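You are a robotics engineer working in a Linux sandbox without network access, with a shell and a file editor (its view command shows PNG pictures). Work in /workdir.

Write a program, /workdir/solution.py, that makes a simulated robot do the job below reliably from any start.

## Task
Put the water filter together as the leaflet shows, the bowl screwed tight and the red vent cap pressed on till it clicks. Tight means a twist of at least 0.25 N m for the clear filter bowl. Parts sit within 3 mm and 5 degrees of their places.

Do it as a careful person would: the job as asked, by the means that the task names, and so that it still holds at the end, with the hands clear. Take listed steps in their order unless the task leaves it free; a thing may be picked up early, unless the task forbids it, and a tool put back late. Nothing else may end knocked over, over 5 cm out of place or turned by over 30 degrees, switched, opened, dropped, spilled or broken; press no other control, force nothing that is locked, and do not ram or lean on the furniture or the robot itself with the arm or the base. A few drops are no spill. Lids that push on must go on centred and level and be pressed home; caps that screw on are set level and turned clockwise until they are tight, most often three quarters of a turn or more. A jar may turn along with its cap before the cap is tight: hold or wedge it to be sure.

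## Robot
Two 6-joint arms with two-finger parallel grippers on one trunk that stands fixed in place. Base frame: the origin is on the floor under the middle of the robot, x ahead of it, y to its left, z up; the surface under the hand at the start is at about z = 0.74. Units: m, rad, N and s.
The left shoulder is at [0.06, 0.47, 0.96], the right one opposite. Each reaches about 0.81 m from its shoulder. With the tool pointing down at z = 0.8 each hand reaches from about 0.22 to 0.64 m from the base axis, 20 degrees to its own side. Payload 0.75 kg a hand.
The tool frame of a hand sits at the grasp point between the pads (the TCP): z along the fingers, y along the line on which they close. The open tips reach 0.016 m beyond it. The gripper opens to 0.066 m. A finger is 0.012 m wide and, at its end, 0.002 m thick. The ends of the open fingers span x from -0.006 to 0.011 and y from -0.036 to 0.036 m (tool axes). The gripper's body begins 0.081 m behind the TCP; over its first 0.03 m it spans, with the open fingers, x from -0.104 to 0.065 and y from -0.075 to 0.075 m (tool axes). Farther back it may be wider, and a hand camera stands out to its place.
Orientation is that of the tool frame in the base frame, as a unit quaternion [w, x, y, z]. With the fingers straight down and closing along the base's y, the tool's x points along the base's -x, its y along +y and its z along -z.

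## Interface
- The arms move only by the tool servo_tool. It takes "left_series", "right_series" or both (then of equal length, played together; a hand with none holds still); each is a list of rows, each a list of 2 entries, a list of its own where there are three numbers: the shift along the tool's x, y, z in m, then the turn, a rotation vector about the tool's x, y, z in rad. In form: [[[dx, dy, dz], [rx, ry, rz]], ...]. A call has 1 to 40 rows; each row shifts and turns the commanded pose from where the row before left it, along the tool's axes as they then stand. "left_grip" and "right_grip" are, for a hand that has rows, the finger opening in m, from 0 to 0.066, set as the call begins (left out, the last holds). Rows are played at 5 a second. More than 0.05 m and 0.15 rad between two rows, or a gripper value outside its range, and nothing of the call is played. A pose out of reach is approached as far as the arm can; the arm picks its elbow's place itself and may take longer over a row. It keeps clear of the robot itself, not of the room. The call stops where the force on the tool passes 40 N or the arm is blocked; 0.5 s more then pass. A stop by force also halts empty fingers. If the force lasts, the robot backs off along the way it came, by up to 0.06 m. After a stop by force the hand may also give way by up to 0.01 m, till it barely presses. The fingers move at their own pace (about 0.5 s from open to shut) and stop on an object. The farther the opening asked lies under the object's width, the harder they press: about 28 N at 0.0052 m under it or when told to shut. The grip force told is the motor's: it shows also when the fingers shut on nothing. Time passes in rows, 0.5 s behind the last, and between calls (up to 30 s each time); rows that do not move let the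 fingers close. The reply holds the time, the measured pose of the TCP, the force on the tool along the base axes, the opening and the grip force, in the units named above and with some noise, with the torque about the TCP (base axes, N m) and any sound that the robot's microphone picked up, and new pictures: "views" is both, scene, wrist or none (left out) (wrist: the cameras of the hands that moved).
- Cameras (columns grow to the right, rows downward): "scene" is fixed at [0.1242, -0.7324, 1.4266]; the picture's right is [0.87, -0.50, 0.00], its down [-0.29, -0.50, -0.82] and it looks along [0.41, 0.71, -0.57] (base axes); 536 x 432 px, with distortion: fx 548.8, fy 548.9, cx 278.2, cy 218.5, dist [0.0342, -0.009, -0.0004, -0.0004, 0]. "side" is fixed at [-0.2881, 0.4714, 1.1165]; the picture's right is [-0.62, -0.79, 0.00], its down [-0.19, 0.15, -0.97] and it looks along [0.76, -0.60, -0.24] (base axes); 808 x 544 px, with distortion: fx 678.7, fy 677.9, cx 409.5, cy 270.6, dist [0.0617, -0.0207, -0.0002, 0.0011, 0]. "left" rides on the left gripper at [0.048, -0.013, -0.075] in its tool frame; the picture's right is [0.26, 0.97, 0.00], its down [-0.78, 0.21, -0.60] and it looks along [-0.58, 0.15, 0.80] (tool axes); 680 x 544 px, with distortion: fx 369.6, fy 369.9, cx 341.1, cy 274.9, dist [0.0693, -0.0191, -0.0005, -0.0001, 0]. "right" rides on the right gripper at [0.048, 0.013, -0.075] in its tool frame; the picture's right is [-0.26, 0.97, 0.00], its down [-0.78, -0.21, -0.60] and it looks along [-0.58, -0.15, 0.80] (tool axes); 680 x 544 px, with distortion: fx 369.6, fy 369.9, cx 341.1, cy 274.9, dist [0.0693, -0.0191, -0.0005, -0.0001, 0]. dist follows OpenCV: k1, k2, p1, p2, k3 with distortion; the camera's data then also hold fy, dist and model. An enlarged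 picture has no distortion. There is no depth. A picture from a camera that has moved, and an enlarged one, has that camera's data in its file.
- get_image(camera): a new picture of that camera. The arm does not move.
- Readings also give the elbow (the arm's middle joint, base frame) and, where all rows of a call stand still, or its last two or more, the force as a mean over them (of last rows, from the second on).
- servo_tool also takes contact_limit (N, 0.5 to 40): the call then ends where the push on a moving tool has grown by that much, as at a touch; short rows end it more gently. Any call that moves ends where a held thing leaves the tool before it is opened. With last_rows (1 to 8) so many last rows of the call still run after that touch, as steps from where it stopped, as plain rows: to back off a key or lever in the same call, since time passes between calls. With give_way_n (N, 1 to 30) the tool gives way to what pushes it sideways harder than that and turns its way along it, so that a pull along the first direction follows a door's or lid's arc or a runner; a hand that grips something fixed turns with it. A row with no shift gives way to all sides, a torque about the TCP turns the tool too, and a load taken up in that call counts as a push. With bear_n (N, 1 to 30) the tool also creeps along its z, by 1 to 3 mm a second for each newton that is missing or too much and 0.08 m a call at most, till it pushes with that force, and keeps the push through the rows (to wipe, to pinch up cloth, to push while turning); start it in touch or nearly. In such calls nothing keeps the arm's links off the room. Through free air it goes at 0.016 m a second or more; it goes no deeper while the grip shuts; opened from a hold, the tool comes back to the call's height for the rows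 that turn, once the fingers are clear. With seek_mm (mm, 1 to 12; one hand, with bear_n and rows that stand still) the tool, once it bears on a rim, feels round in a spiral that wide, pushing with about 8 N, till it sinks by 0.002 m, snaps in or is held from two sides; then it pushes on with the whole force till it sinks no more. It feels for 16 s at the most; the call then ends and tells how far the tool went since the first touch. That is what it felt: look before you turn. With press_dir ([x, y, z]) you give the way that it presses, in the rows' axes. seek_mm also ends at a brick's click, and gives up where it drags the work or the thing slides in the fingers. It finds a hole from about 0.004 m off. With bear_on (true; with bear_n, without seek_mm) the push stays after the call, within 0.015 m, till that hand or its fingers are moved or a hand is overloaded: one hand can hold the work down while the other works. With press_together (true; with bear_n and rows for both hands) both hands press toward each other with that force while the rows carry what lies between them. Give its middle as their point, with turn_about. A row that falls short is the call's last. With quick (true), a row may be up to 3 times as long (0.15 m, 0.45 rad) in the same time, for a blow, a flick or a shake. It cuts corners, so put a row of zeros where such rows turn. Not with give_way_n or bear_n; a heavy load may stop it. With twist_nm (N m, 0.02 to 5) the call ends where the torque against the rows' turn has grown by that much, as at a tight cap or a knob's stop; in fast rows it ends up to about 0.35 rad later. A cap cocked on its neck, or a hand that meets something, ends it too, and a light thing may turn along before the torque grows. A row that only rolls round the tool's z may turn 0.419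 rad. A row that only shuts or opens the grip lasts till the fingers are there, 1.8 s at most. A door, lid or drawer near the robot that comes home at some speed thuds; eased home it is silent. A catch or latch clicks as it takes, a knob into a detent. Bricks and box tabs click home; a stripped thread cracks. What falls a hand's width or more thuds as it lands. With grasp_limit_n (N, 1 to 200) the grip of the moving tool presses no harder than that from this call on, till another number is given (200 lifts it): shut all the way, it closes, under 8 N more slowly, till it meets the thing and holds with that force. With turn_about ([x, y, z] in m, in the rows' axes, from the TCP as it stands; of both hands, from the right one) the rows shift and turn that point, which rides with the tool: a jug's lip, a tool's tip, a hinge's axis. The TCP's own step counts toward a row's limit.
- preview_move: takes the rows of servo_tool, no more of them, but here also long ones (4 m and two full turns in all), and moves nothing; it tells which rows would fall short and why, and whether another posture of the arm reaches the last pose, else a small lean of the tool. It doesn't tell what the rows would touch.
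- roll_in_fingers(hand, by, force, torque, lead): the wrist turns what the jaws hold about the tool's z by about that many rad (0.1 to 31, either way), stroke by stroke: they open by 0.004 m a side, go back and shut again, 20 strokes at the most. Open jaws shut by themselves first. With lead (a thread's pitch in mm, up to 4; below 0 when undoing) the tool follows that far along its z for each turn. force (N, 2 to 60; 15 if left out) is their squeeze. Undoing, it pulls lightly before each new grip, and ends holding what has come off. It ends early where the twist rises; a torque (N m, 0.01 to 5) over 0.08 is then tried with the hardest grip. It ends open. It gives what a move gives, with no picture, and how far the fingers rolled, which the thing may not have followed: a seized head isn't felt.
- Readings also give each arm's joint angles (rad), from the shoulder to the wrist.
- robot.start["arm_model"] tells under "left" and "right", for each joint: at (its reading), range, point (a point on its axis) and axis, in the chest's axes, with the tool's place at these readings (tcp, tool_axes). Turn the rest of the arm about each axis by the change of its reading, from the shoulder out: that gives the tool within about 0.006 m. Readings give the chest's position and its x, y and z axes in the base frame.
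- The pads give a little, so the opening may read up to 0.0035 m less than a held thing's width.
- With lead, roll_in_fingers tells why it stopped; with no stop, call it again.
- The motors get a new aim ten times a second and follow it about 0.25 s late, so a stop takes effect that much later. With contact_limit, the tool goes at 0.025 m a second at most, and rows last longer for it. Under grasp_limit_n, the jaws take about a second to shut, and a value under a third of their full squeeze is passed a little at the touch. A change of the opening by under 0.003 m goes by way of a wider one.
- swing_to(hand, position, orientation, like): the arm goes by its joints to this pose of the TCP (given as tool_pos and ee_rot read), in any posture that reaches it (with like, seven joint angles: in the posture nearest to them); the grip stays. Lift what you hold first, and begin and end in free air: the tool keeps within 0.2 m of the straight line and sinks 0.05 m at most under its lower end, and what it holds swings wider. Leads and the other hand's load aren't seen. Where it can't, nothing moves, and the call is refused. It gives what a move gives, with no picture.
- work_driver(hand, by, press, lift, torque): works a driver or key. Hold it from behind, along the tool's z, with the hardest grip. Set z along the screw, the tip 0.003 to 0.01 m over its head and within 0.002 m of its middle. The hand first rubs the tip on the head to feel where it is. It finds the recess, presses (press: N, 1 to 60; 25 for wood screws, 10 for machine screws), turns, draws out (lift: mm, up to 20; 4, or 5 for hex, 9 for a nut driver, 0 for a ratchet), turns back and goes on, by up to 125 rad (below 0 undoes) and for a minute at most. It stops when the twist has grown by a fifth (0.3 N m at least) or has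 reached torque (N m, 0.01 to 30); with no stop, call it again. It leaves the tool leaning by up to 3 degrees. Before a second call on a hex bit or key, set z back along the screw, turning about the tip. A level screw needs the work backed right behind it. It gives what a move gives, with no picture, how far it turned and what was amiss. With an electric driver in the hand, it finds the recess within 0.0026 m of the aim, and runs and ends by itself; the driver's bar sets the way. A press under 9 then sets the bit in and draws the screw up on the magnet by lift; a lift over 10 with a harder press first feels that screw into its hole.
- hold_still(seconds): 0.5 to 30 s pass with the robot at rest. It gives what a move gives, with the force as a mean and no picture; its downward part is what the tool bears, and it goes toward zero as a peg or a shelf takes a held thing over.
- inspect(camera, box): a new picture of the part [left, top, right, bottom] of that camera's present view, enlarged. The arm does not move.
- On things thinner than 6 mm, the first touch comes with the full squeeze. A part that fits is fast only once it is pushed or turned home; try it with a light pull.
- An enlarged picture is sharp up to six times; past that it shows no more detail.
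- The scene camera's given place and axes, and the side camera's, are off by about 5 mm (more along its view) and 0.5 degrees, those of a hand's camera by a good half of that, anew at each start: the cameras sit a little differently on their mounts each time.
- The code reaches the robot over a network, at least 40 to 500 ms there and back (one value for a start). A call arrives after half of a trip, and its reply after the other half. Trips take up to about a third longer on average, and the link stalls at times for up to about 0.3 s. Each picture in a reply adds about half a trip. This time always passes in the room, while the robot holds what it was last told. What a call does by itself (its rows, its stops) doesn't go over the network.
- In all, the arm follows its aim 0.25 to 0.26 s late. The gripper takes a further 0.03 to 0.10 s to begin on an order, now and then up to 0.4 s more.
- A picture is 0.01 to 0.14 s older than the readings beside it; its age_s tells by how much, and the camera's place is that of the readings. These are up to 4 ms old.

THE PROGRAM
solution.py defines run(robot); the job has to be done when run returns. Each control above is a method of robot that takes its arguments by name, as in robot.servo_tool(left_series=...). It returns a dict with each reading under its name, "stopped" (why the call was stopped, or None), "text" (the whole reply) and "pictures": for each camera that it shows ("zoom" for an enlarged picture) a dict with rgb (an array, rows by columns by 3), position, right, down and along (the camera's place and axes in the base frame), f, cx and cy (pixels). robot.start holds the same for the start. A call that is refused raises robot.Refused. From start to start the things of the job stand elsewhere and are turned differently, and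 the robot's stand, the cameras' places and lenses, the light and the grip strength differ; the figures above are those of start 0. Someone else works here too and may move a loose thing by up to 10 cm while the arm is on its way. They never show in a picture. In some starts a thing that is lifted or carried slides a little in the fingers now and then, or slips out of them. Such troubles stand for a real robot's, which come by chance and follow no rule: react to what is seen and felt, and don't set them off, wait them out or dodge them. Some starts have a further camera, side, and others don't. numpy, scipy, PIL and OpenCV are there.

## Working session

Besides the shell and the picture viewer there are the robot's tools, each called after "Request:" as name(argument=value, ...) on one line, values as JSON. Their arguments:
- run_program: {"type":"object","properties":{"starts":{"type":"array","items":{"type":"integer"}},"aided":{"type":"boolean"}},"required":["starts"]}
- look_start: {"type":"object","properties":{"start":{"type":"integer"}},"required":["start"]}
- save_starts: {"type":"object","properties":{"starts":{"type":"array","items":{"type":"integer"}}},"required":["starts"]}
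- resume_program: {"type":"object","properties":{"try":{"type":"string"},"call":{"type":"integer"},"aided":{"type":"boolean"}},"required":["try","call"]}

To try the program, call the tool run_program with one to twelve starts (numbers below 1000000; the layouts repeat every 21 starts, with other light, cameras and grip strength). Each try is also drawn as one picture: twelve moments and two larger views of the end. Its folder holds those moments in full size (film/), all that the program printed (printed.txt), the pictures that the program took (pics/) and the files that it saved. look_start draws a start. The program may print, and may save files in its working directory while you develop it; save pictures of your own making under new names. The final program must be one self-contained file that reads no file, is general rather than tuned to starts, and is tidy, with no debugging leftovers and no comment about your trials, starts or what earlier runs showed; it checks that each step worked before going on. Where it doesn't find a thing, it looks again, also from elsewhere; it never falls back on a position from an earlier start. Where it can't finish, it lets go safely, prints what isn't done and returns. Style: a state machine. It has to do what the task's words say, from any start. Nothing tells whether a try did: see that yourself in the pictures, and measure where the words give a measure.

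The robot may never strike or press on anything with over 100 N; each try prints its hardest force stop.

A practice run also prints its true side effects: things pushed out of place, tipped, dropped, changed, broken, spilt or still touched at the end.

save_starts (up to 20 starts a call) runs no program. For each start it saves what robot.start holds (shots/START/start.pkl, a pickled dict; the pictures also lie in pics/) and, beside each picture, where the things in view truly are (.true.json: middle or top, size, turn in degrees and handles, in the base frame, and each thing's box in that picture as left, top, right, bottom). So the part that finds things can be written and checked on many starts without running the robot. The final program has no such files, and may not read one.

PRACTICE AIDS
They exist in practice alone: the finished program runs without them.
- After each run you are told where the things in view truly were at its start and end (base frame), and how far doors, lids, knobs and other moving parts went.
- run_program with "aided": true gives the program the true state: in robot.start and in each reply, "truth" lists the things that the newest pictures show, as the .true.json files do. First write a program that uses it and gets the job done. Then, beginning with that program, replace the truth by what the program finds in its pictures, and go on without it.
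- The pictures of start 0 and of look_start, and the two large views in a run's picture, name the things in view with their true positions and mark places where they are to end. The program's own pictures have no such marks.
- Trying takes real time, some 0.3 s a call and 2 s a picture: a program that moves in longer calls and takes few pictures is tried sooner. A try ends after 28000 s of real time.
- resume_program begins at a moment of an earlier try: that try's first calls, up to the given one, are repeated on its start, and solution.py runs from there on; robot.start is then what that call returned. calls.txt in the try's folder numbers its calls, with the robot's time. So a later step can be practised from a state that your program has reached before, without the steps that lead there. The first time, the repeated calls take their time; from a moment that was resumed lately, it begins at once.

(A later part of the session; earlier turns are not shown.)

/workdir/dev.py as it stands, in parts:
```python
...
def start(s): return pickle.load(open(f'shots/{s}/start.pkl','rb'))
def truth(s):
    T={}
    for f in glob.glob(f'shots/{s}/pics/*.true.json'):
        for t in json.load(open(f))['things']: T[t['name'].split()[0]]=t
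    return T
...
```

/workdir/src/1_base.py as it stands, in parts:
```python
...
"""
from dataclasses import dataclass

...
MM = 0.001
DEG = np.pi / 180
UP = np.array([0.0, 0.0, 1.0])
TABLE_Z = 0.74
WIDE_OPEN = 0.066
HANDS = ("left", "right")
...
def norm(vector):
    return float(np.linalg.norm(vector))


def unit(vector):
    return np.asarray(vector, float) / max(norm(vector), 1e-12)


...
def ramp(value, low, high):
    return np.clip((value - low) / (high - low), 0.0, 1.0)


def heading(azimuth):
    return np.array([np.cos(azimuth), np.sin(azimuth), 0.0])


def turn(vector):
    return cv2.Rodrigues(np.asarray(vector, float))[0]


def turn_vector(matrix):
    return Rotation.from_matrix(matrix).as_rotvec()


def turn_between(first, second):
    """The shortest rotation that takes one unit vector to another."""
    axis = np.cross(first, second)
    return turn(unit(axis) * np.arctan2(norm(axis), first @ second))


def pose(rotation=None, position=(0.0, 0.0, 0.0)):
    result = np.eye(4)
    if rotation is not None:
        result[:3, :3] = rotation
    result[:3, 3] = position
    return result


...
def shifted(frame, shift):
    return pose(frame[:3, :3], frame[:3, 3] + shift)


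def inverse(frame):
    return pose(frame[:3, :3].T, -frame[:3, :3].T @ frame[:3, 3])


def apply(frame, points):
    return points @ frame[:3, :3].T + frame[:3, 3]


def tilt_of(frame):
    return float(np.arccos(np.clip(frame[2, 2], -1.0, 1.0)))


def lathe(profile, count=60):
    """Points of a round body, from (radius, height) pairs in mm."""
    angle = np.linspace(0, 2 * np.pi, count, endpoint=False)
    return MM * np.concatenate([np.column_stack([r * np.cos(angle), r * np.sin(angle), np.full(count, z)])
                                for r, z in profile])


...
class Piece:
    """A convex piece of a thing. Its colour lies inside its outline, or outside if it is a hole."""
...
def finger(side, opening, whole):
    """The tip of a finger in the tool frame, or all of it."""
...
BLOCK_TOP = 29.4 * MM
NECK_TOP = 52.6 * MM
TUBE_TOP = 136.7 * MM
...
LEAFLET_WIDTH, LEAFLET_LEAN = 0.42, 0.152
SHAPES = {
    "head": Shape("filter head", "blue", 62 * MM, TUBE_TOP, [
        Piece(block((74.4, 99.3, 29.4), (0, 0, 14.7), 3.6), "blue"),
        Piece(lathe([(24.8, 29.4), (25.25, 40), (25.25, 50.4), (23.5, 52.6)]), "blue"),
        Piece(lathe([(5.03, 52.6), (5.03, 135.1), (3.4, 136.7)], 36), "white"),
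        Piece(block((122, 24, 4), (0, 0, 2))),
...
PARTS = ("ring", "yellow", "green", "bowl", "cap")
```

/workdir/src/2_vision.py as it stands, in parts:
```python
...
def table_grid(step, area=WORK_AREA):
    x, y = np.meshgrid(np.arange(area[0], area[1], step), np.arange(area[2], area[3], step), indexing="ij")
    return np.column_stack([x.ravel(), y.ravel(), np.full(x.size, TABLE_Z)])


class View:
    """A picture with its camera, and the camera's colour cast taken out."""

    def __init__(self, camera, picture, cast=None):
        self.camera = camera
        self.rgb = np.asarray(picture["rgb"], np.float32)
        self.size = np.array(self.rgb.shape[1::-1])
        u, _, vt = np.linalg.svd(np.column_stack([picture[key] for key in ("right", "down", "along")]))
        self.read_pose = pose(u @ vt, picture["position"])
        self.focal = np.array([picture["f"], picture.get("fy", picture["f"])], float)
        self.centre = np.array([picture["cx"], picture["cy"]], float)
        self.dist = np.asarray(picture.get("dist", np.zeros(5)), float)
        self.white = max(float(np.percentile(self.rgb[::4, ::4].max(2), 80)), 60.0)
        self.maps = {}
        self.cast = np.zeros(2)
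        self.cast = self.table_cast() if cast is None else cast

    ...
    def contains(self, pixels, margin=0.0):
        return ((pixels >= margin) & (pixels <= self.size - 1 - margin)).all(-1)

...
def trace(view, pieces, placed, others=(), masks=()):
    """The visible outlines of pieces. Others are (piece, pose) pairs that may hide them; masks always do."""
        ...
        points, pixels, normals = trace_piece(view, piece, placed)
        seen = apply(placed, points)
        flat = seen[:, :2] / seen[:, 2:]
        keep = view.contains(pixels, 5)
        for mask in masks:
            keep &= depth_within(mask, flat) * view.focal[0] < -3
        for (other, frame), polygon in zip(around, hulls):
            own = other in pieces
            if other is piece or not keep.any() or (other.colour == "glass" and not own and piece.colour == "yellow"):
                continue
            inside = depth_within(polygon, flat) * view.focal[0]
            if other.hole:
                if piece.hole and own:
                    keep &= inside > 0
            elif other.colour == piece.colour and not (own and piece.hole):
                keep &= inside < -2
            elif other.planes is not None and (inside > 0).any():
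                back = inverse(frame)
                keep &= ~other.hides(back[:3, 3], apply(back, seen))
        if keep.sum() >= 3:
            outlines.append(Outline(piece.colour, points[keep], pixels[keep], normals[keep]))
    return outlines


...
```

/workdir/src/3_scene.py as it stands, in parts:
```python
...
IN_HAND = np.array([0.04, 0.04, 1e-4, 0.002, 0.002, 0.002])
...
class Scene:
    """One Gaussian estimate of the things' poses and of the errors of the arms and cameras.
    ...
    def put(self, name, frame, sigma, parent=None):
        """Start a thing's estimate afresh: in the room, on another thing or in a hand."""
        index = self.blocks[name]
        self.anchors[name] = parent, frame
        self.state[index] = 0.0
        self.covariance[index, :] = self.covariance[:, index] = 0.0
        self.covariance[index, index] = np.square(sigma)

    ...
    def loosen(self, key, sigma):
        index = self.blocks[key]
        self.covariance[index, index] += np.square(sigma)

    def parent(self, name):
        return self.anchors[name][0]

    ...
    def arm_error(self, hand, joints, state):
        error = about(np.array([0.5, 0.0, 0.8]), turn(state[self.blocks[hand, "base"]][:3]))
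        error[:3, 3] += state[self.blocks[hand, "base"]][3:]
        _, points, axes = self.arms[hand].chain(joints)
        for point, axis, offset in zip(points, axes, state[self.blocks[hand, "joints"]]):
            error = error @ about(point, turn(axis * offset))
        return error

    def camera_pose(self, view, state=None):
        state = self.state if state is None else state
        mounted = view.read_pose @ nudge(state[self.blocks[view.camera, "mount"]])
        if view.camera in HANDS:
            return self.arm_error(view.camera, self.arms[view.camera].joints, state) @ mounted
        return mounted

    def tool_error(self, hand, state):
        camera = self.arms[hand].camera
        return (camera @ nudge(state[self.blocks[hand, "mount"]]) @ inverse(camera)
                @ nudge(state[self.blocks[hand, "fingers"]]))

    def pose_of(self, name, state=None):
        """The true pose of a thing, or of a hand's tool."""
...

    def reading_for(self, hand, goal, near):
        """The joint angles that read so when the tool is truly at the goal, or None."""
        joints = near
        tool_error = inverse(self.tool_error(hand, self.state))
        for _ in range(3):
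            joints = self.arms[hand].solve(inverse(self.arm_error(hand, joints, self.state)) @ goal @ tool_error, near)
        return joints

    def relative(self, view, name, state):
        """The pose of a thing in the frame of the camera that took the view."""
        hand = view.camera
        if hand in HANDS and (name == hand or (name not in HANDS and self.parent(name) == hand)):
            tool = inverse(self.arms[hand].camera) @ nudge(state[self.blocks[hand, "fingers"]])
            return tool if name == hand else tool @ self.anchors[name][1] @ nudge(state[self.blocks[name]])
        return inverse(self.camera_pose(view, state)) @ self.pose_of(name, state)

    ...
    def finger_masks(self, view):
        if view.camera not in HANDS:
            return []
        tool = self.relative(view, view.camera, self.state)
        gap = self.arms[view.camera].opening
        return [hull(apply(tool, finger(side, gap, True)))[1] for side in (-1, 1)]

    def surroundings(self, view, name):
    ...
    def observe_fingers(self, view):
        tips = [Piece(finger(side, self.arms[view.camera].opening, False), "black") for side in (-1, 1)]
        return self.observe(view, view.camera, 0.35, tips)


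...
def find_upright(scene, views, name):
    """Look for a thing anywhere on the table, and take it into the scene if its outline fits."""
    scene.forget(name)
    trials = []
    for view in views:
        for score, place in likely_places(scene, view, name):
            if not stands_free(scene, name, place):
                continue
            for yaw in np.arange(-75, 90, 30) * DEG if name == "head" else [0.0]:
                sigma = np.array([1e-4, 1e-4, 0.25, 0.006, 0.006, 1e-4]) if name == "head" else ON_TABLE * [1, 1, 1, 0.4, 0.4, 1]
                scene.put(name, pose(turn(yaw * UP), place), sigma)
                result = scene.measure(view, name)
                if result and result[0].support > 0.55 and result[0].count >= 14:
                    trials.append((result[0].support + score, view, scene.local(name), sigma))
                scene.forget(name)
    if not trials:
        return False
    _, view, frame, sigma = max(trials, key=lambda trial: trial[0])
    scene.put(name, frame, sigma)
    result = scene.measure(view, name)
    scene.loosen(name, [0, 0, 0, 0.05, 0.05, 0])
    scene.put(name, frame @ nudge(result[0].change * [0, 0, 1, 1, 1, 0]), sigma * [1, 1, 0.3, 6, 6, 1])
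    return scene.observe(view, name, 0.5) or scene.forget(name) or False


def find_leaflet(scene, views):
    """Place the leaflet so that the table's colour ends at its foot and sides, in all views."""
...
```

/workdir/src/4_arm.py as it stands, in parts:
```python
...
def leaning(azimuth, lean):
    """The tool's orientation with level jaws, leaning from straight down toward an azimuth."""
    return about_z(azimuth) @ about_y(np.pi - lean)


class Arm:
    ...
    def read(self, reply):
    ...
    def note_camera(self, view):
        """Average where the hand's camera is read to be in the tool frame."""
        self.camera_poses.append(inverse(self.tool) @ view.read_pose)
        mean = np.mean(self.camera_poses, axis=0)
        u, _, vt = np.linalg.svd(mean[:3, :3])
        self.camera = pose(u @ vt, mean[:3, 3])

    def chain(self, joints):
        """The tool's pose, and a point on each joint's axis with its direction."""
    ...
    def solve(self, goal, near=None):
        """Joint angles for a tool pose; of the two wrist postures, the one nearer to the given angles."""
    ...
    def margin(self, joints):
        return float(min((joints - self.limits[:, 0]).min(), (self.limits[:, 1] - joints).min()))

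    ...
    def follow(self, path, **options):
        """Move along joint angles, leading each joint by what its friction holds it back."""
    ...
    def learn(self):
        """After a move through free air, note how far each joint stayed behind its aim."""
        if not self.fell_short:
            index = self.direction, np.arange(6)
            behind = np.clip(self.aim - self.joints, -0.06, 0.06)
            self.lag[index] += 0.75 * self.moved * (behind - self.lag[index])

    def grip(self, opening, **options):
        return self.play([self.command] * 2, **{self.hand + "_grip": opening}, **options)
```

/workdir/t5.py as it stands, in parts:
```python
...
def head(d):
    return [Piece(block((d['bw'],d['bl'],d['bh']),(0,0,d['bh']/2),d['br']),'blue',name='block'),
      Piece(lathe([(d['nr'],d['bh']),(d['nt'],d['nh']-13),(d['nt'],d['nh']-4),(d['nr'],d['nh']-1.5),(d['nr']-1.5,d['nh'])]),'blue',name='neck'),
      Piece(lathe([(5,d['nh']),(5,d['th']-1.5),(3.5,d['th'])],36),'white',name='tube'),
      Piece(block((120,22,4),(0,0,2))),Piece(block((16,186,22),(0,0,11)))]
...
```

View /workdir/tmp/a.png

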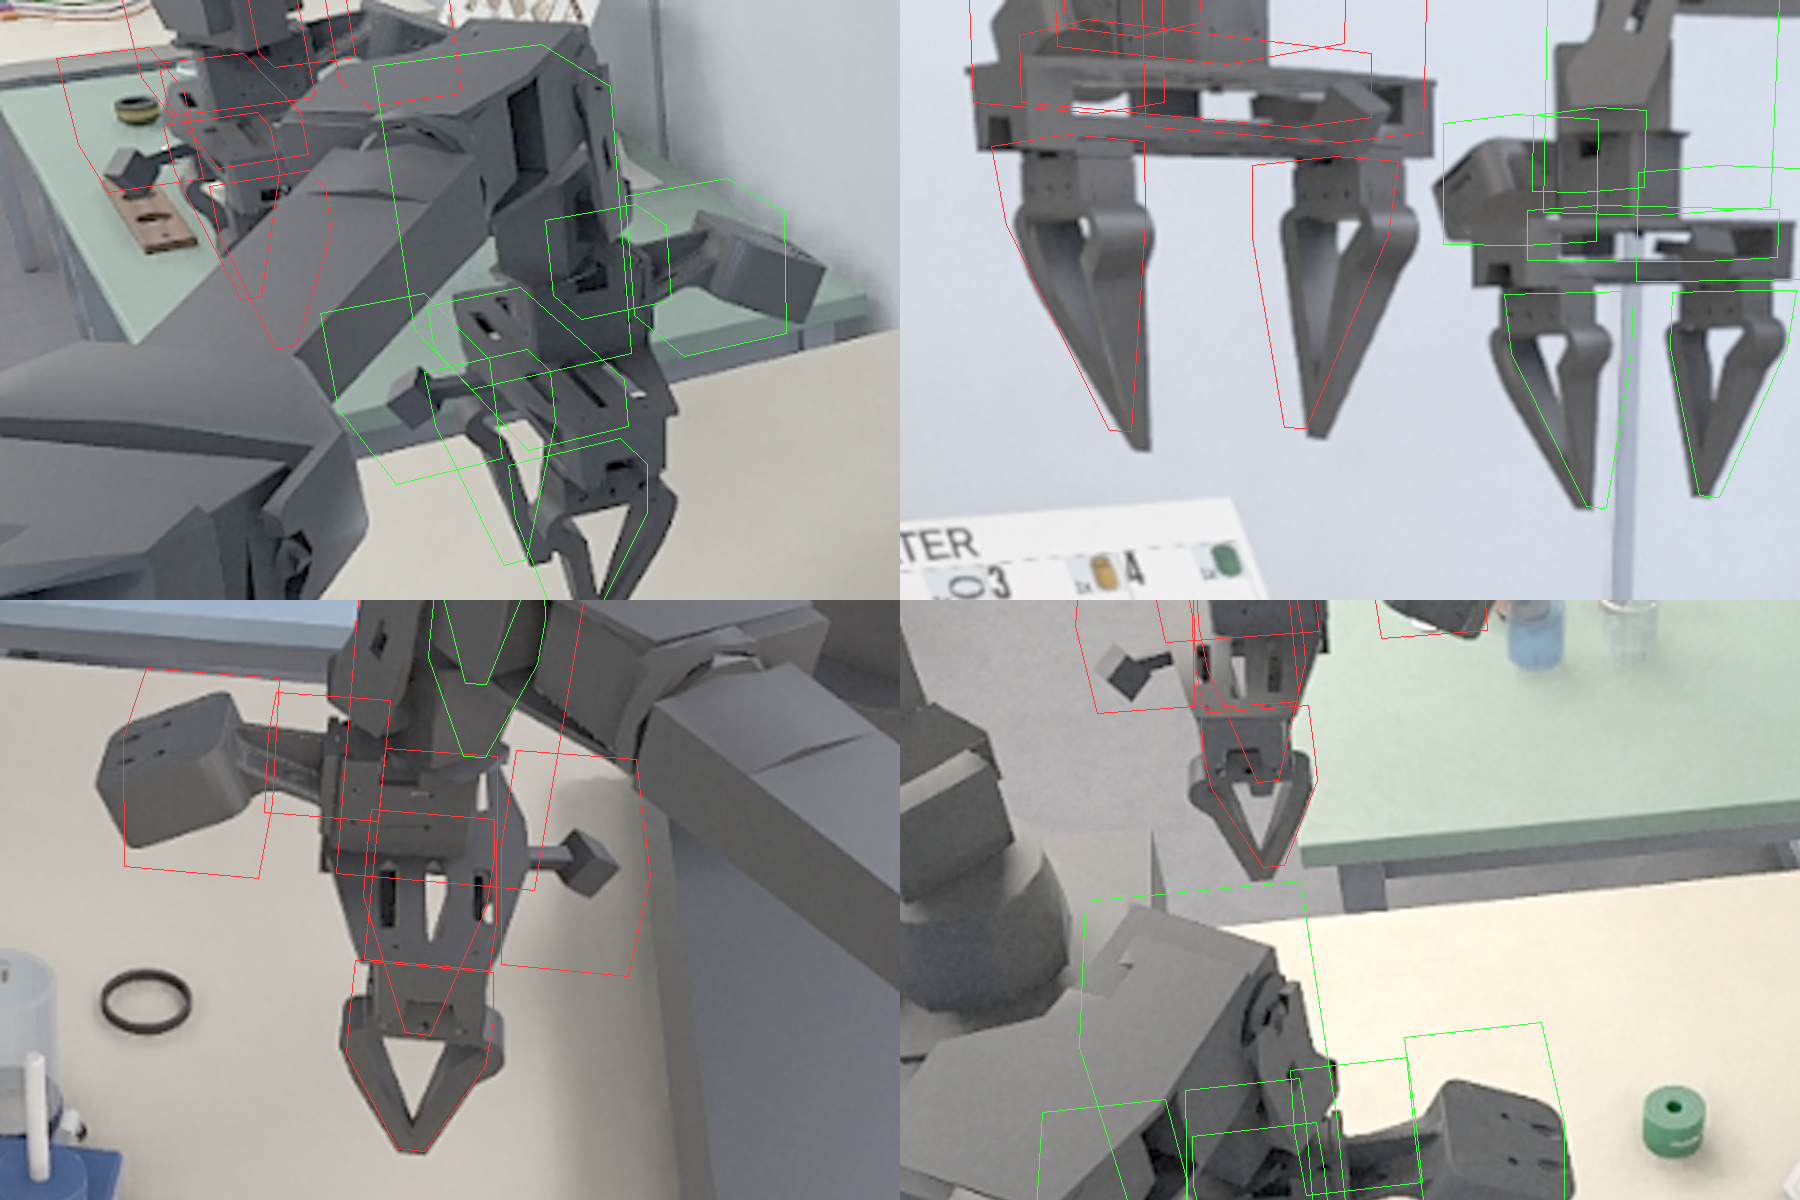

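```bash
cd /workdir; cat > src/5_room.py <<'E'


# ---------------------------------------------------------------- room to move

def span(x, y, z):
    """The corners of a box, from its ranges in mm."""
    return MM * np.array([[a, b, c] for a in x for b in y for c in z], float)


@lru_cache(maxsize=None)
def hand_pieces(hand, opening_mm):
    """The hand in its tool frame: two fingers, then rails, camera, bracket and body."""
    camera = -13 if hand == "left" else 13
    boxes = [((-26, 26), (-75, 75), (-104, -77)), ((36, 66), (camera - 16, camera + 16), (-100, -72)),
             ((-106, -58), (-24, 24), (-150, -96)), ((-58, -30), (-14, 14), (-145, -112)),
             ((-34, 34), (-34, 34), (-228, -80))]
    return [Piece(finger(side, opening_mm * MM, True)) for side in (-1, 1)] + [Piece(span(*box)) for box in boxes]


@lru_cache(maxsize=None)
def skin(name):
    """Points all over the surface of a thing."""
    def wall(radius, low, high):
        return lathe([(radius, z) for z in np.linspace(low, high, 2 + int((high - low) / 9))], 8 + int(radius / 1.6))

    def grid(x, y, z):
        return MM * np.stack(np.meshgrid(x, y, z), -1).reshape(-1, 3)

    shape = SHAPES[name]
    if name == "leaflet":
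        points = grid([0], np.linspace(-210, 210, 22), np.linspace(0, 265, 14))
        return points + points[:, 2:] * [LEAFLET_LEAN / shape.height, 0, 0]
    if name == "head":
        return np.vstack([grid(np.linspace(-37, 37, 13), np.linspace(-50, 50, 17), [14, 29]), wall(25, 38, 53),
                          wall(5, 53, 137), grid([-60, -50, 50, 60], [-11, 0, 11], [5])])
    if name == "bowl":
        return np.vstack([wall(29.6, 0, 108), wall(16, 108, 108), wall(4, 112, 118)])
    return wall(shape.radius / MM, 0, shape.height / MM)


PLATFORM_EDGE = np.array([[x, y, 0.83] for x in (0.14, 0.19) for y in np.arange(-0.34, 0.35, 0.03)])


def gap_to(pieces, frame, points):
    """A lower bound on the distance from convex pieces at a pose to a set of points."""
    local = apply(inverse(frame), points[np.linalg.norm(points - frame[:3, 3], axis=1) < 0.28])
    if not len(local):
        return 0.05
    return min(float((local @ piece.planes[:, :3].T + piece.planes[:, 3]).max(1).min()) for piece in pieces)


def lowest(pieces, frame):
    return min(float(apply(frame, piece.points)[:, 2].min()) for piece in pieces)


def gap_to_line(first, last, points):
    share = np.clip((points - first) @ (last - first) / norm(last - first) ** 2, 0, 1)
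    return float(np.linalg.norm(points - first - share[:, None] * (last - first), axis=1).min())


class Room:
    """What one hand has to keep clear of, with what it may be carrying."""

    def __init__(self, scene, hand, opening, ignore=(), other_arm=True):
        self.arm = scene.arms[hand]
        self.pieces = list(hand_pieces(hand, round(opening / MM)))
        clouds = [PLATFORM_EDGE]
        for name in set(scene.anchors) - set(ignore):
            if scene.parent(name) == hand:
                self.pieces.append(Piece(apply(scene.local(name), skin(name))))
            else:
                clouds.append(apply(scene.pose_of(name), skin(name)))
        self.points = np.vstack(clouds)
        self.other = next(arm for arm in scene.arms.values() if arm is not self.arm) if other_arm else None

    def clearance(self, tool):
        """How far the hand and forearm stay from things; the table counts for all but fingers and load."""
        joints = self.arm.chain(self.arm.solve(tool))[1]
        gaps = [gap_to(self.pieces, tool, self.points), lowest(self.pieces[2:7], tool) - TABLE_Z,
                gap_to_line(joints[2], joints[3], self.points) - 0.04]
        if self.other:
            other_tool, other_joints, _ = self.other.chain(self.other.joints)
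            line = np.vstack([np.linspace(other_joints[2], other_joints[3], 8), np.linspace(other_joints[3], other_tool[:3, 3], 6)])
            gaps += [gap_to_line(joints[2], joints[3], line) - 0.11, gap_to_line(joints[3], tool[:3, 3], line) - 0.15]
        return min(gaps)


# ---------------------------------------------------------------- choosing a hold

@dataclass
class Hold:
    """How a part is taken: the point of the jaws that lies on its axis, and how high up that is (mm)."""
    pad: tuple
    height: float
    leans: tuple
    opening: float
    squeeze: float


HOLDS = {
    "ring": Hold((7.0, 0, 15.5), 0, (40, 35, 45, 50, 30), WIDE_OPEN, 2),
    "yellow": Hold((3.0, 0, 4.0), 28, (30, 35, 25, 40, 45, 50, 20, 15), WIDE_OPEN, 200),
    "green": Hold((3.0, 0, 4.0), 19, (30, 35, 25, 40, 45, 50, 20, 15), WIDE_OPEN, 200),
    "bowl": Hold((3.0, 0, 4.0), 48, (35, 40, 45, 50, 30), WIDE_OPEN, 200),
    "cap": Hold((4.0, 0, 11.0), 11, (30, 35, 25, 40, 45, 50, 20, 15), 0.04, 200),
}
SEATS = {"ring": BLOCK_TOP, "yellow": NECK_TOP, "green": NECK_TOP + 48 * MM, "bowl": 37 * MM, "cap": 146 * MM}
ENTRIES = {"ring": TUBE_TOP, "yellow": TUBE_TOP, "green": TUBE_TOP, "bowl": TUBE_TOP, "cap": 156 * MM}
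TIP_CLEARANCE = 1.3 * MM


def holding(name, foot, azimuth, lean):
    """The tool's pose when it holds a part that stands upright with its foot at a point."""
    hold = HOLDS[name]
    rotation = leaning(azimuth, lean)
    pad = rotation @ (MM * np.array(hold.pad))
    below = pad[2] - (finger(1, 0, False) @ rotation[2]).min()
    return pose(rotation, foot + max(hold.height * MM, below + TIP_CLEARANCE) * UP - pad)


def backed(tool, distance):
    return shifted(tool, -distance * tool[:3, 2])


def standing_off(name, tool):
    """The pose from which a hand looks at a part before it comes down on it."""
    rise = TABLE_Z + SHAPES[name].height + 0.03 - tool[2, 3]
    return backed(tool, max(rise / -tool[2, 2], 0.06))


def strain(arm, tool):
    """How awkward a pose is for an arm; infinite if it is out of reach."""
    joints = arm.solve(tool)
    stretch = arm.stretch(tool)
    if stretch > 0.985 or arm.margin(joints) < 0.08:
        return np.inf
    return 4 * ramp(stretch, 0.93, 0.985) ** 2 + 3 * ramp(-abs(joints[4]), -0.3, -0.1) + 0.2 * abs(joints[3])


def crowding(clearance):
    return np.inf if clearance < 0.5 * MM else 6 * ramp(-clearance, -0.016, -0.0005) ** 2


def best_azimuth(room, poses_at, place):
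    """The cost and azimuth of the easiest way to go through some poses, which depend on the azimuth."""
    reach = place - room.arm.shoulder
    best = np.inf, None
    for offset in sorted(np.arange(-100, 101, 10) * DEG, key=abs):
        azimuth = np.arctan2(reach[1], reach[0]) + offset
        poses = poses_at(azimuth)
        cost = 0.6 * abs(offset) + max(strain(room.arm, tool) for tool in poses)
        if cost < best[0]:
            cost += crowding(min(room.clearance(tool) for tool in poses))
            best = min(best, (cost, azimuth), key=lambda option: option[0])
    return best


@dataclass
class Plan:
    cost: float
    hand: str
    lean: float
    pick_azimuth: float
    place_azimuth: float
    spot: np.ndarray = None


def table_option(room, name, foot, lean):
    def poses_at(azimuth):
        tool = holding(name, foot, azimuth, lean)
        return [tool, backed(tool, 0.015), backed(tool, 0.035), standing_off(name, tool), shifted(tool, 0.03 * UP)]

    return best_azimuth(room, poses_at, foot)


def head_option(room, name, head, lean):
    def poses_at(azimuth):
        seated = holding(name, head + SEATS[name] * UP, azimuth, lean)
        return [seated, backed(seated, 0.04), holding(name, head + (ENTRIES[name] + 0.012) * UP, azimuth, lean)]

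    return best_azimuth(room, poses_at, head)


def plan_direct(scene, name, foot):
    """The easiest way for one hand to take a part from a place on the table to the head."""
    plans = []
    for hand in HANDS:
        room = Room(scene, hand, HOLDS[name].opening, ignore=[name], other_arm=False)
        for rank, lean in enumerate(np.array(HOLDS[name].leans) * DEG):
            place_cost, place_azimuth = head_option(room, name, scene.pose_of("head")[:3, 3], lean)
            if place_cost < np.inf:
                pick_cost, pick_azimuth = table_option(room, name, foot, lean)
                plans.append(Plan(0.2 * rank + pick_cost + 1.5 * place_cost, hand, lean, pick_azimuth, place_azimuth))
    return min(plans, key=lambda plan: plan.cost, default=Plan(np.inf, None, 0, 0, 0))


def free_spots(scene, name):
    """A few open places on the table that both hands reach, the most open first."""
    places = table_grid(0.02, (0.32, 0.47, -0.2, 0.21))
    others = np.vstack([apply(scene.pose_of(other), skin(other))[::3] for other in scene.anchors if other != name])
    openness = np.linalg.norm(places[:, None, :2] - others[:, :2], axis=2).min(1) - SHAPES[name].radius
    score = np.minimum(openness, 0.07) - 0.1 * np.linalg.norm(places[:, :2] - [0.39, 0.0], axis=1)
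    spots = []
    while len(spots) < 4 and openness[score.argmax()] > 0.025 and score.max() > -1:
        spots.append(places[score.argmax()])
        score[np.linalg.norm(places - spots[-1], axis=1) < 0.07] = -1
    return spots


def plan_carry(scene, name):
    """Plan to take a part to the head or, where that is awkward, first to a better spot on the table."""
    foot = scene.pose_of(name)[:3, 3]
    best = plan_direct(scene, name, foot)
    for spot in free_spots(scene, name):
        if best.cost < 4:
            break
        onward = 3 + plan_direct(scene, name, spot).cost
        for hand in HANDS if onward < best.cost else ():
            room = Room(scene, hand, HOLDS[name].opening, ignore=[name], other_arm=False)
            for lean in np.arange(50 if name != "bowl" else 65, 19, -5) * DEG:
                pick_cost, pick_azimuth = table_option(room, name, foot, lean)
                if onward + pick_cost < best.cost:
                    place_cost, place_azimuth = table_option(room, name, spot, lean)
                    plan = Plan(onward + pick_cost + place_cost, hand, lean, pick_azimuth, place_azimuth, spot)
                    best = min(best, plan, key=lambda option: option.cost)
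    return best
E
sed -i 's/^from dataclasses import dataclass/from dataclasses import dataclass\nfrom functools import lru_cache/' src/1_base.py
cat > lay.py <<'E'
from dev import *
KEY=dict(ring='black',yellow='yellow',green='green',bowl='clear',cap='red')
HEADS=[(.52,-.05),(.52,-.05),(.52,-.05),(.52,-.05),(.57,0),(.52,-.05),(.57,-.1),(.52,-.05),(.52,0),(.57,.05),(.52,0),(.52,.05),(.52,.05),(.52,.15),(.52,-.05),(.52,-.05),(.52,.05),(.52,-.05),(.475,-.262),(.52,.05),(.52,.05)]
LEAF=[(.766,-.115,-81),(.758,-.082,-95),(.722,-.088,-85),(.795,-.078,-97),(.813,.101,-75),(.737,-.159,-98),(.797,.01,-96),(.768,.087,-71),(.784,-.012,-91),(.816,.017,-92),(.777,-.008,-95),(.69,-.06,-98),(.783,-.015,-99),(.765,.094,-90),(.676,-.13,-98),(.763,-.022,-85),(.751,.003,-100),(.749,-.088,-111),(.671,-.428,-149),(.792,.031,-101),(.703,.138,-91)]
exec(''.join(open(f).read() for f in sorted(glob.glob('src/[1-5]_*.py'))))
class R: pass
def true_scene(s):
    r=R(); r.start=start(s); arms={h:Arm(r,h) for h in HANDS}; sc=Scene(arms); T=truth(s); k=s%21
    sc.put('head',pose(turn(UP*(-45*DEG if k==18 else 0)),[*HEADS[k],TABLE_Z]),ON_TABLE)
    Rl=turn(UP*(LEAF[k][2]+90)*DEG); sc.put('leaflet',pose(Rl,np.array([*LEAF[k][:2],TABLE_Z])-Rl@[.0965,0,0]),ON_TABLE)
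    for n in PARTS: sc.put(n,pose(None,[*T[KEY[n]]['centre'][:2],TABLE_Z]),ON_TABLE)
    return sc
E
cat > t11.py <<'E'
from lay import *
import sys,time
for s in map(int,sys.argv[1:]):
    sc=true_scene(s); out=''; t0=time.time()
    for n in PARTS:
        for k in range(3):
            p=plan_carry(sc,n)
            if p.cost==np.inf: out+=f' | {n} NONE'; break
            def off(az,P): d=P-sc.arms[p.hand].shoulder; return (az-np.arctan2(d[1],d[0]))/DEG
            out+=' | %s %s%.0f %+.0f %+.0f c%.1f'%(n[:3],p.hand[0].upper(),p.lean/DEG,off(p.pick_azimuth,sc.pose_of(n)[:3,3]),off(p.place_azimuth,sc.pose_of('head')[:3,3] if p.spot is None else p.spot),p.cost)
            if p.spot is None: break
            out+='>(%.2f,%.2f)'%tuple(p.spot[:2]); sc.put(n,pose(None,p.spot),ON_TABLE)
        sc.put(n,pose(None,SEATS[n]*UP),ON_TABLE,'head')
    print(s,out,'%.1fs'%(time.time()-t0),flush=True)
E
export OMP_NUM_THREADS=1; (python3 t11.py $(seq 0 10) > tmp/a.txt &  python3 t11.py $(seq 11 20) > tmp/b.txt; wait); cat tmp/a.txt tmp/b.txt
```

```text
0  | rin L40 -30 +0 c7.6 | yel R25 +0 +0 c1.0 | gre L45 +0 +0 c1.4 | bow R35 +30 +0 c1.4 | cap R30 +0 +0 c4.8 9.1s
1  | rin L40 +40 +0 c7.7 | yel R30 -30 +0 c1.4 | gre L45 +0 +0 c1.4 | bow R35 -20 +0 c1.2 | cap L50 +0 +0 c5.5 10.3s
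2  | rin L30 +0 +0 c11.2>(0.32,-0.12) | rin R40 +20 +30 c8.1 | yel R25 -20 -20 c1.9 | gre L45 +20 +0 c1.9 | bow R35 -20 +0 c1.2 | cap R30 +0 +0 c4.8 17.5s
3  | rin R45 +0 -50 c8.5 | yel R30 -10 -10 c1.1 | gre L45 +20 +0 c1.9 | bow R35 +10 +0 c1.1 | cap L50 -20 +0 c6.0 12.0s
4  | rin R40 -50 +0 c8.5 | yel R45 -20 +0 c1.9 | gre L45 +0 +0 c1.4 | bow R45 -20 +0 c1.8 | cap L45 +0 +0 c5.7 7.6s
5  | rin R35 +0 +20 c7.6 | yel R30 -30 +0 c1.3 | gre L45 -20 +0 c1.8 | bow R35 +30 +0 c1.4 | cap L50 +0 +0 c5.5 11.2s
6  | rin R35 +0 -10 c7.2 | yel R25 +0 +0 c1.0 | gre R25 -60 +0 c3.5 | bow R35 -20 +0 c1.4 | cap L20 +0 +0 c7.9>(0.44,0.04) | cap R30 +0 +0 c4.9 13.2s
7  | rin L45 +0 +0 c10.6>(0.38,0.12) | rin R40 -10 +20 c7.6 | yel R30 +30 +10 c1.4 | gre L45 +20 -10 c2.1 | bow R35 +0 +0 c0.9 | cap R40 -20 +0 c5.7 15.7s
8  | rin L45 +0 +40 c7.7 | yel R35 -20 +0 c1.0 | gre L30 +0 +0 c1.2 | bow R40 -20 +0 c1.5 | cap L35 -20 +0 c5.4 12.1s
9  | rin L40 -20 +0 c7.6 | yel L40 +0 +0 c1.7 | gre L35 -30 +0 c1.4 | bow R65 +0 +0 c3.9>(0.44,-0.04) | bow L35 +0 +0 c0.9 | cap L35 -20 +0 c4.9 10.1s
10  | rin R40 +20 +40 c8.2 | yel L30 +0 +0 c5.6>(0.38,-0.08) | yel R50 +0 +40 c2.5 | gre L45 +0 +0 c1.4 | bow L35 +10 +0 c1.2 | cap L35 -30 +0 c5.6 17.5s
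11  | rin L40 -20 -20 c7.9 | yel R45 +10 +10 c2.0 | gre R45 +20 +0 c1.9 | bow L35 +10 +0 c1.0 | cap L25 +0 -10 c5.2 13.3s
12  | rin R40 +20 +0 c7.5 | yel R45 +0 +0 c1.3 | gre L30 +0 +0 c0.8 | bow R45 -20 +0 c1.8 | cap L30 +0 +0 c4.8 12.0s
13  | rin L40 -10 +30 c7.9 | yel L30 +0 +0 c0.8 | gre L30 -20 +0 c1.2 | bow R65 +0 +0 c4.1>(0.44,-0.04) | bow L35 +0 +10 c1.1 | cap NONE 16.6s
14  | rin L40 -20 +0 c7.5 | yel R40 +0 +10 c1.4 | gre L45 +20 +0 c1.8 | bow R35 -30 +0 c1.5 | cap L50 +0 +0 c5.5 11.4s
15  | rin R45 +70 -50 c10.7 | yel R30 -30 +0 c1.4 | gre R30 -30 +0 c1.2 | bow R35 -30 +0 c1.4 | cap L50 +0 +0 c5.5 16.0s
16  | rin L45 +0 -50 c8.6 | yel R50 +0 +30 c2.4 | gre L30 -20 +0 c1.2 | bow L35 -20 +0 c1.2 | cap L30 +30 +0 c5.3 10.8s
17  | rin R40 -20 +20 c7.9 | yel R30 +20 +0 c1.1 | gre L50 +0 -10 c1.8 | bow R35 -20 +0 c1.2 | cap R40 -10 +0 c5.3 11.2s
18  | rin R35 +0 -30 c8.4 | yel R25 -30 +0 c1.4 | gre R30 +10 +0 c1.0 | bow R35 -30 -20 c2.1 | cap R30 +90 +0 c7.4 11.8s
19  | rin R40 +40 +0 c7.7 | yel R45 +0 +0 c1.3 | gre L30 +0 +0 c0.8 | bow R45 -20 +0 c1.8 | cap L30 +0 +0 c4.8 12.6s
20  | rin L40 +0 -20 c7.4 | yel R45 +20 +0 c1.8 | gre L30 -30 +0 c1.3 | bow L40 +0 +0 c1.1 | cap L25 +0 -10 c5.0 12.6s
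```

```bash
cd /workdir; python3 - <<'E'
import re
p='src/5_room.py'; s=open(p).read()
s=s.replace('''    def __init__(self, scene, hand, opening, ignore=(), other_arm=True):''','''    def __init__(self, scene, hand, opening, ignore=(), other_arm=True, floor=0.0):''')
s=s.replace('''        self.points = np.vstack(clouds)
''','''        self.points = np.vstack(clouds)
        self.above_floor = self.points[self.points[:, 2] > floor]
''')
s=s.replace('''        gaps = [gap_to(self.pieces, tool, self.points), lowest(self.pieces[2:7], tool) - TABLE_Z,
''','''        body = self.pieces[2:7]
        gaps = [gap_to(self.pieces[:2] + self.pieces[7:], tool, self.above_floor),
                gap_to(body, tool, self.points), lowest(body, tool) - TABLE_Z,
''')
s=s.replace('''"""How far the hand and forearm stay from things; the table counts for all but fingers and load."""''','''"""How far the hand and forearm stay from things. Fingers and load may come down to the floor."""''')
s=s.replace('''        room = Room(scene, hand, HOLDS[name].opening, ignore=[name], other_arm=False)
        for rank, lean in enumerate(np.array(HOLDS[name].leans) * DEG):
            place_cost, place_azimuth = head_option(room, name, scene.pose_of("head")[:3, 3], lean)
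''','''        room = Room(scene, hand, HOLDS[name].opening, [name], other_arm=False)
        over_head = Room(scene, hand, HOLDS[name].opening, [name], other_arm=False, floor=head[2] + ENTRIES[name] + 3 * MM)
        for rank, lean in enumerate(np.array(HOLDS[name].leans) * DEG):
            place_cost, place_azimuth = head_option(over_head, name, head, lean)
''')
s=s.replace('''    plans = []
    for hand in HANDS:''','''    plans = []
    head = scene.pose_of("head")[:3, 3]
    for hand in HANDS:''')
s=s.replace("np.arange(-100, 101, 10) * DEG","np.arange(-105, 106, 7.5) * DEG")
open(p,'w').write(s)
p='src/3_scene.py'; s=open(p).read()
s=s.replace("self.arm_error(view.camera, self.arms[view.camera].joints, state) @ mounted","self.arm_error(view.camera, view.joints, state) @ mounted")
s=s.replace('''    scene.loosen(name, [0, 0, 0, 0.05, 0.05, 0])
''','')
open(p,'w').write(s)
p='src/2_vision.py'; s=open(p).read()
s=s.replace('''    def __init__(self, camera, picture, cast=None):
        self.camera = camera
''','''    def __init__(self, camera, picture, joints=None, cast=None):
        self.camera, self.joints = camera, joints
''')
s=s.replace(''' or (other.colour == "glass" and not own and piece.colour == "yellow"):''',''':''')
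s=s.replace('''            elif other.planes is not None and (inside > 0).any():''','''            elif other.planes is not None and (own or other.colour != "glass") and (inside > 0).any():''')
open(p,'w').write(s)
E
cat > src/6_cell.py <<'E'


# ---------------------------------------------------------------- looking and moving

class Trouble(Exception):
    """A step did not go as expected."""


class Cell:
    """The robot at its table: it looks, moves, and keeps the scene up to date."""

    def __init__(self, robot):
        self.robot = robot
        self.arms = {hand: Arm(robot, hand) for hand in HANDS}
        self.scene = Scene(self.arms)
        self.casts = {}
        self.first_views = [self.view(camera, picture) for camera, picture in robot.start["pictures"].items()]
        for view in self.first_views:
            if view.camera in HANDS:
                self.scene.observe_fingers(view)

    def view(self, camera, picture):
        arm = self.arms.get(camera)
        view = View(camera, picture, arm and arm.joints, self.casts.get(camera))
        self.casts[camera] = view.cast
        if arm:
            arm.note_camera(view)
        return view

    def look(self, camera):
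        reply = self.robot.get_image(camera=camera)
        for arm in self.arms.values():
            arm.read(reply)
        return self.view(camera, reply["pictures"][camera])

    def look_all(self):
        return [self.look(camera) for camera in self.casts]

    def enlarge(self, view, name, points=None):
        """A closer view of a thing, or of some of its points, if the view shows it."""
        points = skin(name) if points is None else points
        pixels = view.pixels(apply(self.scene.relative(view, name, self.scene.state), points))
        pixels = pixels[view.contains(pixels)]
        if not len(pixels):
            return None
        half = view.size / 2 * np.clip((1.25 * np.ptp(pixels, axis=0) / view.size).max() + 0.04, 1 / 6, 1)
        middle = np.clip((pixels.min(0) + pixels.max(0)) / 2, half, view.size - half)
        box = [int(edge) for edge in np.concatenate([middle - half, middle + half])]
        picture = self.robot.inspect(camera=view.camera, box=box)["pictures"]["zoom"]
        return View(view.camera, picture, view.joints, view.cast)

    def move(self, hand, goal, step=0.012, **options):
        """Take the tool straight to a true pose."""
        arm = self.arms[hand]
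        reply = arm.follow(arm.path(arm.joints, self.scene.reading_for(hand, goal, arm.joints), step), **options)
        return reply

    def miss(self, hand, goal):
        tool = self.scene.pose_of(hand)
        return max(norm(tool[:3, 3] - goal[:3, 3]), 0.04 * norm(turn_vector(tool[:3, :3].T @ goal[:3, :3])))

    def settle(self, hand, goal, tolerance=0.7 * MM, step=0.012):
        """Take the tool to a true pose in free air, and correct until it is there."""
        for _ in range(6):
            if self.miss(hand, goal) < tolerance:
                return True
            self.move(hand, goal, step)
            self.arms[hand].learn()
        return self.miss(hand, goal) < tolerance

    def routes(self, hand, goal):
        """Lists of poses by way of which the tool might go to a goal, the shortest first."""
        arm = self.arms[hand]
        start = self.scene.pose_of(hand)

        def raised(tool, height, back=0.0):
            inward = unit((arm.shoulder - tool[:3, 3]) * [1, 1, 0])
            tool = shifted(tool, max(height - tool[2, 3], 0.0) * UP + back * inward)
            while arm.stretch(tool) > 0.975:
                tool = shifted(tool, 0.004 * inward)
            return tool

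        yield [goal]
        for back in (0.0, 0.06, 0.13):
            for height in (0.80, 0.85, 0.90, 0.94, 0.99, 1.04):
                first, last = raised(start, height, back), raised(goal, height, back)
                yield [first, goal]
                yield [last, goal]
                yield [first, last, goal]

    def travel(self, hand, goal, opening=None):
        """Take the tool to a true pose by a way that keeps clear of everything."""
        arm = self.arms[hand]
        room = Room(self.scene, hand, max(arm.opening, opening or 0.0))
        ends = [(tool[:3, 3], room.clearance(tool)) for tool in (self.scene.pose_of(hand), goal)]
        best = -np.inf, None
        for route in self.routes(hand, goal):
            path, worst = [arm.joints], 0.0
            for target in route:
                path += arm.path(path[-1], self.scene.reading_for(hand, target, path[-1]), 0.015)
            for joints in path[1:-1]:
                tool = self.scene.tool_at(hand, joints)
                wanted = min([0.025] + [gap - MM + 0.2 * norm(tool[:3, 3] - place) for place, gap in ends])
                worst = min(worst, room.clearance(tool) - wanted, 0.99 - arm.stretch(arm.chain(joints)[0]))
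                if worst < best[0]:
                    break
            best = max(best, (worst, route), key=lambda option: option[0])
            if worst == 0.0:
                break
        if best[0] < -0.02:
            raise Trouble("there is no free way for the %s hand" % hand)
        path = [arm.joints]
        for target in best[1]:
            path += arm.path(path[-1], self.scene.reading_for(hand, target, path[-1]), 0.03) 
            path.append(path[-1])
        reply = arm.follow(path[1:], **({} if opening is None else {hand + "_grip": opening}))
        arm.learn()
        if self.miss(hand, goal) > 0.03:
            raise Trouble("the %s arm did not get there (%s)" % (hand, reply["stopped"]))

    def park(self, hand):
        """Take a hand out of the way, to where its camera sees the table."""
        side = self.arms[hand].side
        goal = pose(leaning(-side * 35 * DEG, 10 * DEG), [0.33, side * 0.33, 1.0])
        if self.miss(hand, goal) > 0.03:
            self.travel(hand, goal)
E
python3 - <<'E'
p='/workdir/src/3_scene.py'; s=open(p).read()
s=s.replace('''    def reading_for(self, hand, goal, near):''','''    def tool_at(self, hand, joints):
        return self.arm_error(hand, joints, self.state) @ self.arms[hand].chain(joints)[0] @ self.tool_error(hand, self.state)

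    def reading_for(self, hand, goal, near):''')
open(p,'w').write(s)
E
cat > src/debug.py <<'E'


# ================================================================ DEV LAYER
import pickle, time
np.set_printoptions(precision=4, suppress=True, linewidth=200)
DBG = dict(n=0, robot=None, calls=0, clock=0, truth={}, draw=True, log=[])
TKEY = dict(ring='black', yellow='yellow', green='green', bowl='clear', cap='red')


def say(*a):
    print('[%3d %5.1f]' % (DBG['calls'], DBG['clock']), *a, flush=True)


class Spy:
    def __init__(self, robot):
        self._r = robot; self.start = robot.start; self.Refused = robot.Refused; self._note(robot.start)

    def _note(self, reply):
        DBG['clock'] = reply.get('clock', DBG['clock'])
        for t in reply.get('truth') or []:
            if isinstance(t, dict): DBG['truth'][t['name'].split()[0]] = dict(t, call=DBG['calls'])

    def __getattr__(self, name):
        f = getattr(self._r, name)
        def call(**kw):
            r = f(**kw); DBG['calls'] += 1; self._note(r); DBG['last'] = r
            extra = [l for l in r['text'].split('\n') if not l.startswith(('clock', 'left_', 'right_', 'chest', 'truth'))]
            if name not in ('get_image', 'inspect') and (r['stopped'] or any(extra)): say('   !!', name, r['stopped'], extra)
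            return r
        return call


_measure, _accept, _observe = Scene.measure, Scene.accept, Scene.observe


def dbg_draw(scene, view, name, pieces, before, ok, text):
    im = view.rgb.astype(np.uint8)[:, :, ::-1].copy()
    pieces = pieces or SHAPES[name].pieces
    others, masks = ([], []) if name in HANDS else (scene.surroundings(view, name), scene.finger_masks(view))
    pts = []
    for frame, col in ((before, (0, 160, 255)), (scene.relative(view, name, scene.state), (0, 255, 0) if ok else (0, 0, 255))):
        for o in trace(view, pieces, frame, others, masks):
            for p in o.pixels[::2]: cv2.circle(im, (int(p[0] * 8), int(p[1] * 8)), 6, col, -1, cv2.LINE_AA, 3); pts.append(p)
    if not pts: return
    if view.camera in HANDS: im = im[::-1, ::-1].copy()
    cv2.putText(im, text, (4, 16), 0, .5, (255, 255, 255), 3); cv2.putText(im, text, (4, 16), 0, .5, (0, 0, 0), 1)
    DBG['n'] += 1
    cv2.imwrite('d%03d_%03d_%s_%s.jpg' % (DBG['calls'], DBG['n'], view.camera, name), im, [1, 85])


def observe(self, view, name, *a, **kw):
    before = self.relative(view, name, self.state); got = []
    def spy(s, *b, **k):
        r = _measure(s, *b, **k); got.append(r); return r
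    Scene.measure = spy
    try: ok = _observe(self, view, name, *a, **kw)
    finally: Scene.measure = _measure
    if got and got[0]:
        f = got[0][0]
        text = '%s %s%s %s sup %.2f n %d sur %.1f d(mm) %s rot %.1f' % (name, view.camera, '*' if not view.dist.any() else '', 'ok' if ok else 'NO', f.support, f.count, f.surprise, np.round(f.change[3:] / MM, 1), norm(f.change[:2]) / DEG)
        say('     obs', text)
        if DBG['draw']: dbg_draw(self, view, name, kw.get('pieces') or (a[1] if len(a) > 1 else None), before, ok, text)
    return ok


Scene.observe = observe


def report(cell, name):
    P = cell.scene.pose_of(name); c = apply(P, np.array([0, 0, SHAPES[name].height / 2])); t = DBG['truth'].get(TKEY.get(name))
    s = '%s est %s tilt %.1f' % (name, np.round(c / MM, 1), tilt_of(P) / DEG)
    if 'head' in cell.scene.anchors and name != 'head': s += ' foot-head %s' % np.round((P[:3, 3] - cell.scene.pose_of('head')[:3, 3]) / MM, 1)
    if t: s += ' | true(%d) %s tilt %s yaw %s' % (t['call'], np.round(np.array(t['centre']) / MM), t['tilt'], t['yaw'])
    say('  >>', s)


_move = Cell.move


def move(self, hand, goal, *a, **kw):
    r = _move(self, hand, goal, *a, **kw); T = self.scene.pose_of(hand); arm = self.arms[hand]
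    say('   mv', hand, 'to', np.round(goal[:3, 3] / MM), 'err', np.round((T[:3, 3] - goal[:3, 3]) / MM, 1), 'deg', np.round(turn_vector(T[:3, :3] @ goal[:3, :3].T) / DEG, 1),
        'aim-q', np.round((arm.aim - arm.joints) * 1e3).astype(int), 'F', np.round(arm.force).astype(int), 'M', np.round(arm.torque, 2), 'op %.1f/%.0f' % (arm.opening / MM, arm.squeeze))
    return r


Cell.move = move
_travel = Cell.travel


def travel(self, hand, goal, *a, **kw):
    t = time.process_time(); r = _travel(self, hand, goal, *a, **kw); T = self.scene.pose_of(hand); arm = self.arms[hand]
    say('   travel', hand, 'to', np.round(goal[:3, 3] / MM), 'err', np.round((T[:3, 3] - goal[:3, 3]) / MM, 1), 'deg', np.round(turn_vector(T[:3, :3] @ goal[:3, :3].T) / DEG, 1), 'q', np.round(arm.joints, 2), 'op %.1f' % (arm.opening / MM), 'cpu %.1f' % (time.process_time() - t))
    return r


Cell.travel = travel
_run = globals().get('run')


def run(robot):
    (globals().get('experiment') or _run)(Spy(robot))
E
cat > build.sh <<'E'
#!/bin/sh
# ./build.sh        -> final solution.py ; ./build.sh dev [exp.py] -> with debug layer
cd /workdir; cat src/[1-9]_*.py > solution.py
[ "$1" = dev ] && cat src/debug.py $2 >> solution.py
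python3 -m py_compile solution.py && wc -l solution.py
E
chmod +x build.sh
cat > e1.py <<'E'


def survey(cell):
    scene = cell.scene; views = cell.first_views
    find_leaflet(scene, views)
    for name in ("head",) + PARTS:
        if find_upright(scene, views, name):
            for view in views: scene.observe(view, name)
            report(cell, name)


def pick(cell, name, plan):
    scene, hand, hold = cell.scene, plan.hand, HOLDS[name]; arm = cell.arms[hand]
    say('PICK', name, plan)
    grasp = lambda: holding(name, scene.pose_of(name)[:3, 3], plan.pick_azimuth, plan.lean)
    cell.park(HANDS[hand == 'left'])
    cell.travel(hand, standing_off(name, grasp()), hold.opening)
    view = cell.look(hand); scene.loosen(name, [0, 0, 0, .001, .001, 0])
    if not scene.observe(view, name): assert find_upright(scene, [view], name)
    scene.observe(view, 'head'); report(cell, name)
    cell.settle(hand, backed(grasp(), .03 if name != 'bowl' else .085), 1.5 * MM)
    view = cell.look(hand); scene.observe(view, name); report(cell, name)
    cell.settle(hand, backed(grasp(), .008), 1.0 * MM)
    view = cell.look(hand); scene.observe(view, name); report(cell, name)
    cell.settle(hand, grasp())
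    view = cell.look(hand); scene.observe(view, name); report(cell, name)
    arm.grip(0.0, grasp_limit_n=hold.squeeze); say('closed', arm.opening, arm.squeeze)
    scene.put(name, inverse(scene.pose_of(hand)) @ scene.pose_of(name), IN_HAND, hand)
    view = cell.look(hand); scene.observe(view, name); report(cell, name); say(arm.opening, arm.squeeze)
    cell.move(hand, shifted(scene.pose_of(hand), .03 * UP)); arm.learn()
    scene.loosen(name, IN_HAND)
    view = cell.look(hand); scene.observe(view, name); report(cell, name); say(arm.opening, arm.squeeze)


def carrying(cell, name, plan, foot):
    local = cell.scene.local(name); R = leaning(plan.place_azimuth, plan.lean)
    R = turn_between(R @ local[:3, 2], cell.scene.pose_of('head')[:3, 2]) @ R
    return pose(R, foot - R @ local[:3, 3])


def place(cell, name, plan):
    scene, hand = cell.scene, plan.hand; arm = cell.arms[hand]
    at = lambda h, back=0: carrying(cell, name, plan, apply(scene.pose_of('head'), h * UP) - back * heading(plan.place_azimuth))
    def see(zoom=False):
        view = cell.look(hand); scene.loosen(name, IN_HAND * .3)
        scene.observe(view, name); scene.observe(view, 'head')
        for n in PARTS:
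            if n in scene.anchors and scene.parent(n) == 'head': scene.observe(view, n)
        report(cell, name)
    top = ENTRIES[name]
    cell.travel(hand, at(top + .012, .07)); see()
    cell.settle(hand, at(top + .012, .03), 2 * MM); see()
    cell.settle(hand, at(top + .008)); see()
    cell.settle(hand, at(top + .003), .6 * MM); see()
    if name == 'ring':
        cell.settle(hand, at(NECK_TOP + .008)); see()
        cell.settle(hand, at(NECK_TOP + .002), .5 * MM); see()
        cell.move(hand, at(NECK_TOP - .008), .004); see()
    elif name != 'cap':
        cell.move(hand, at(top - .012), .005); see()
    if name == 'bowl':
        cell.settle(hand, at(NECK_TOP + .006)); see()
        cell.settle(hand, at(NECK_TOP + .002), .5 * MM); see()
        return at, see
    if name == 'cap': return at, see
    cell.move(hand, at(SEATS[name] + .004), .008); see()
    cell.move(hand, at(SEATS[name] - .002), .003); see()
    arm.grip(WIDE_OPEN, grasp_limit_n=200)
    scene.put(name, pose(None, SEATS[name] * UP), [.02, .02, 1e-4, .001, .001, .003], 'head')
    cell.move(hand, backed(scene.pose_of(hand), .06)); arm.learn()
    view = cell.look(hand); scene.observe(view, 'head'); scene.observe(view, name); report(cell, name)


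def experiment(robot):
    cell = Cell(robot); survey(cell)
    for name in PARTS[:4]:
        plan = plan_direct(cell.scene, name, cell.scene.pose_of(name)[:3, 3])
        pick(cell, name, plan); place(cell, name, plan)
E
./build.sh dev e1.py
```

```text
1443 solution.py
```

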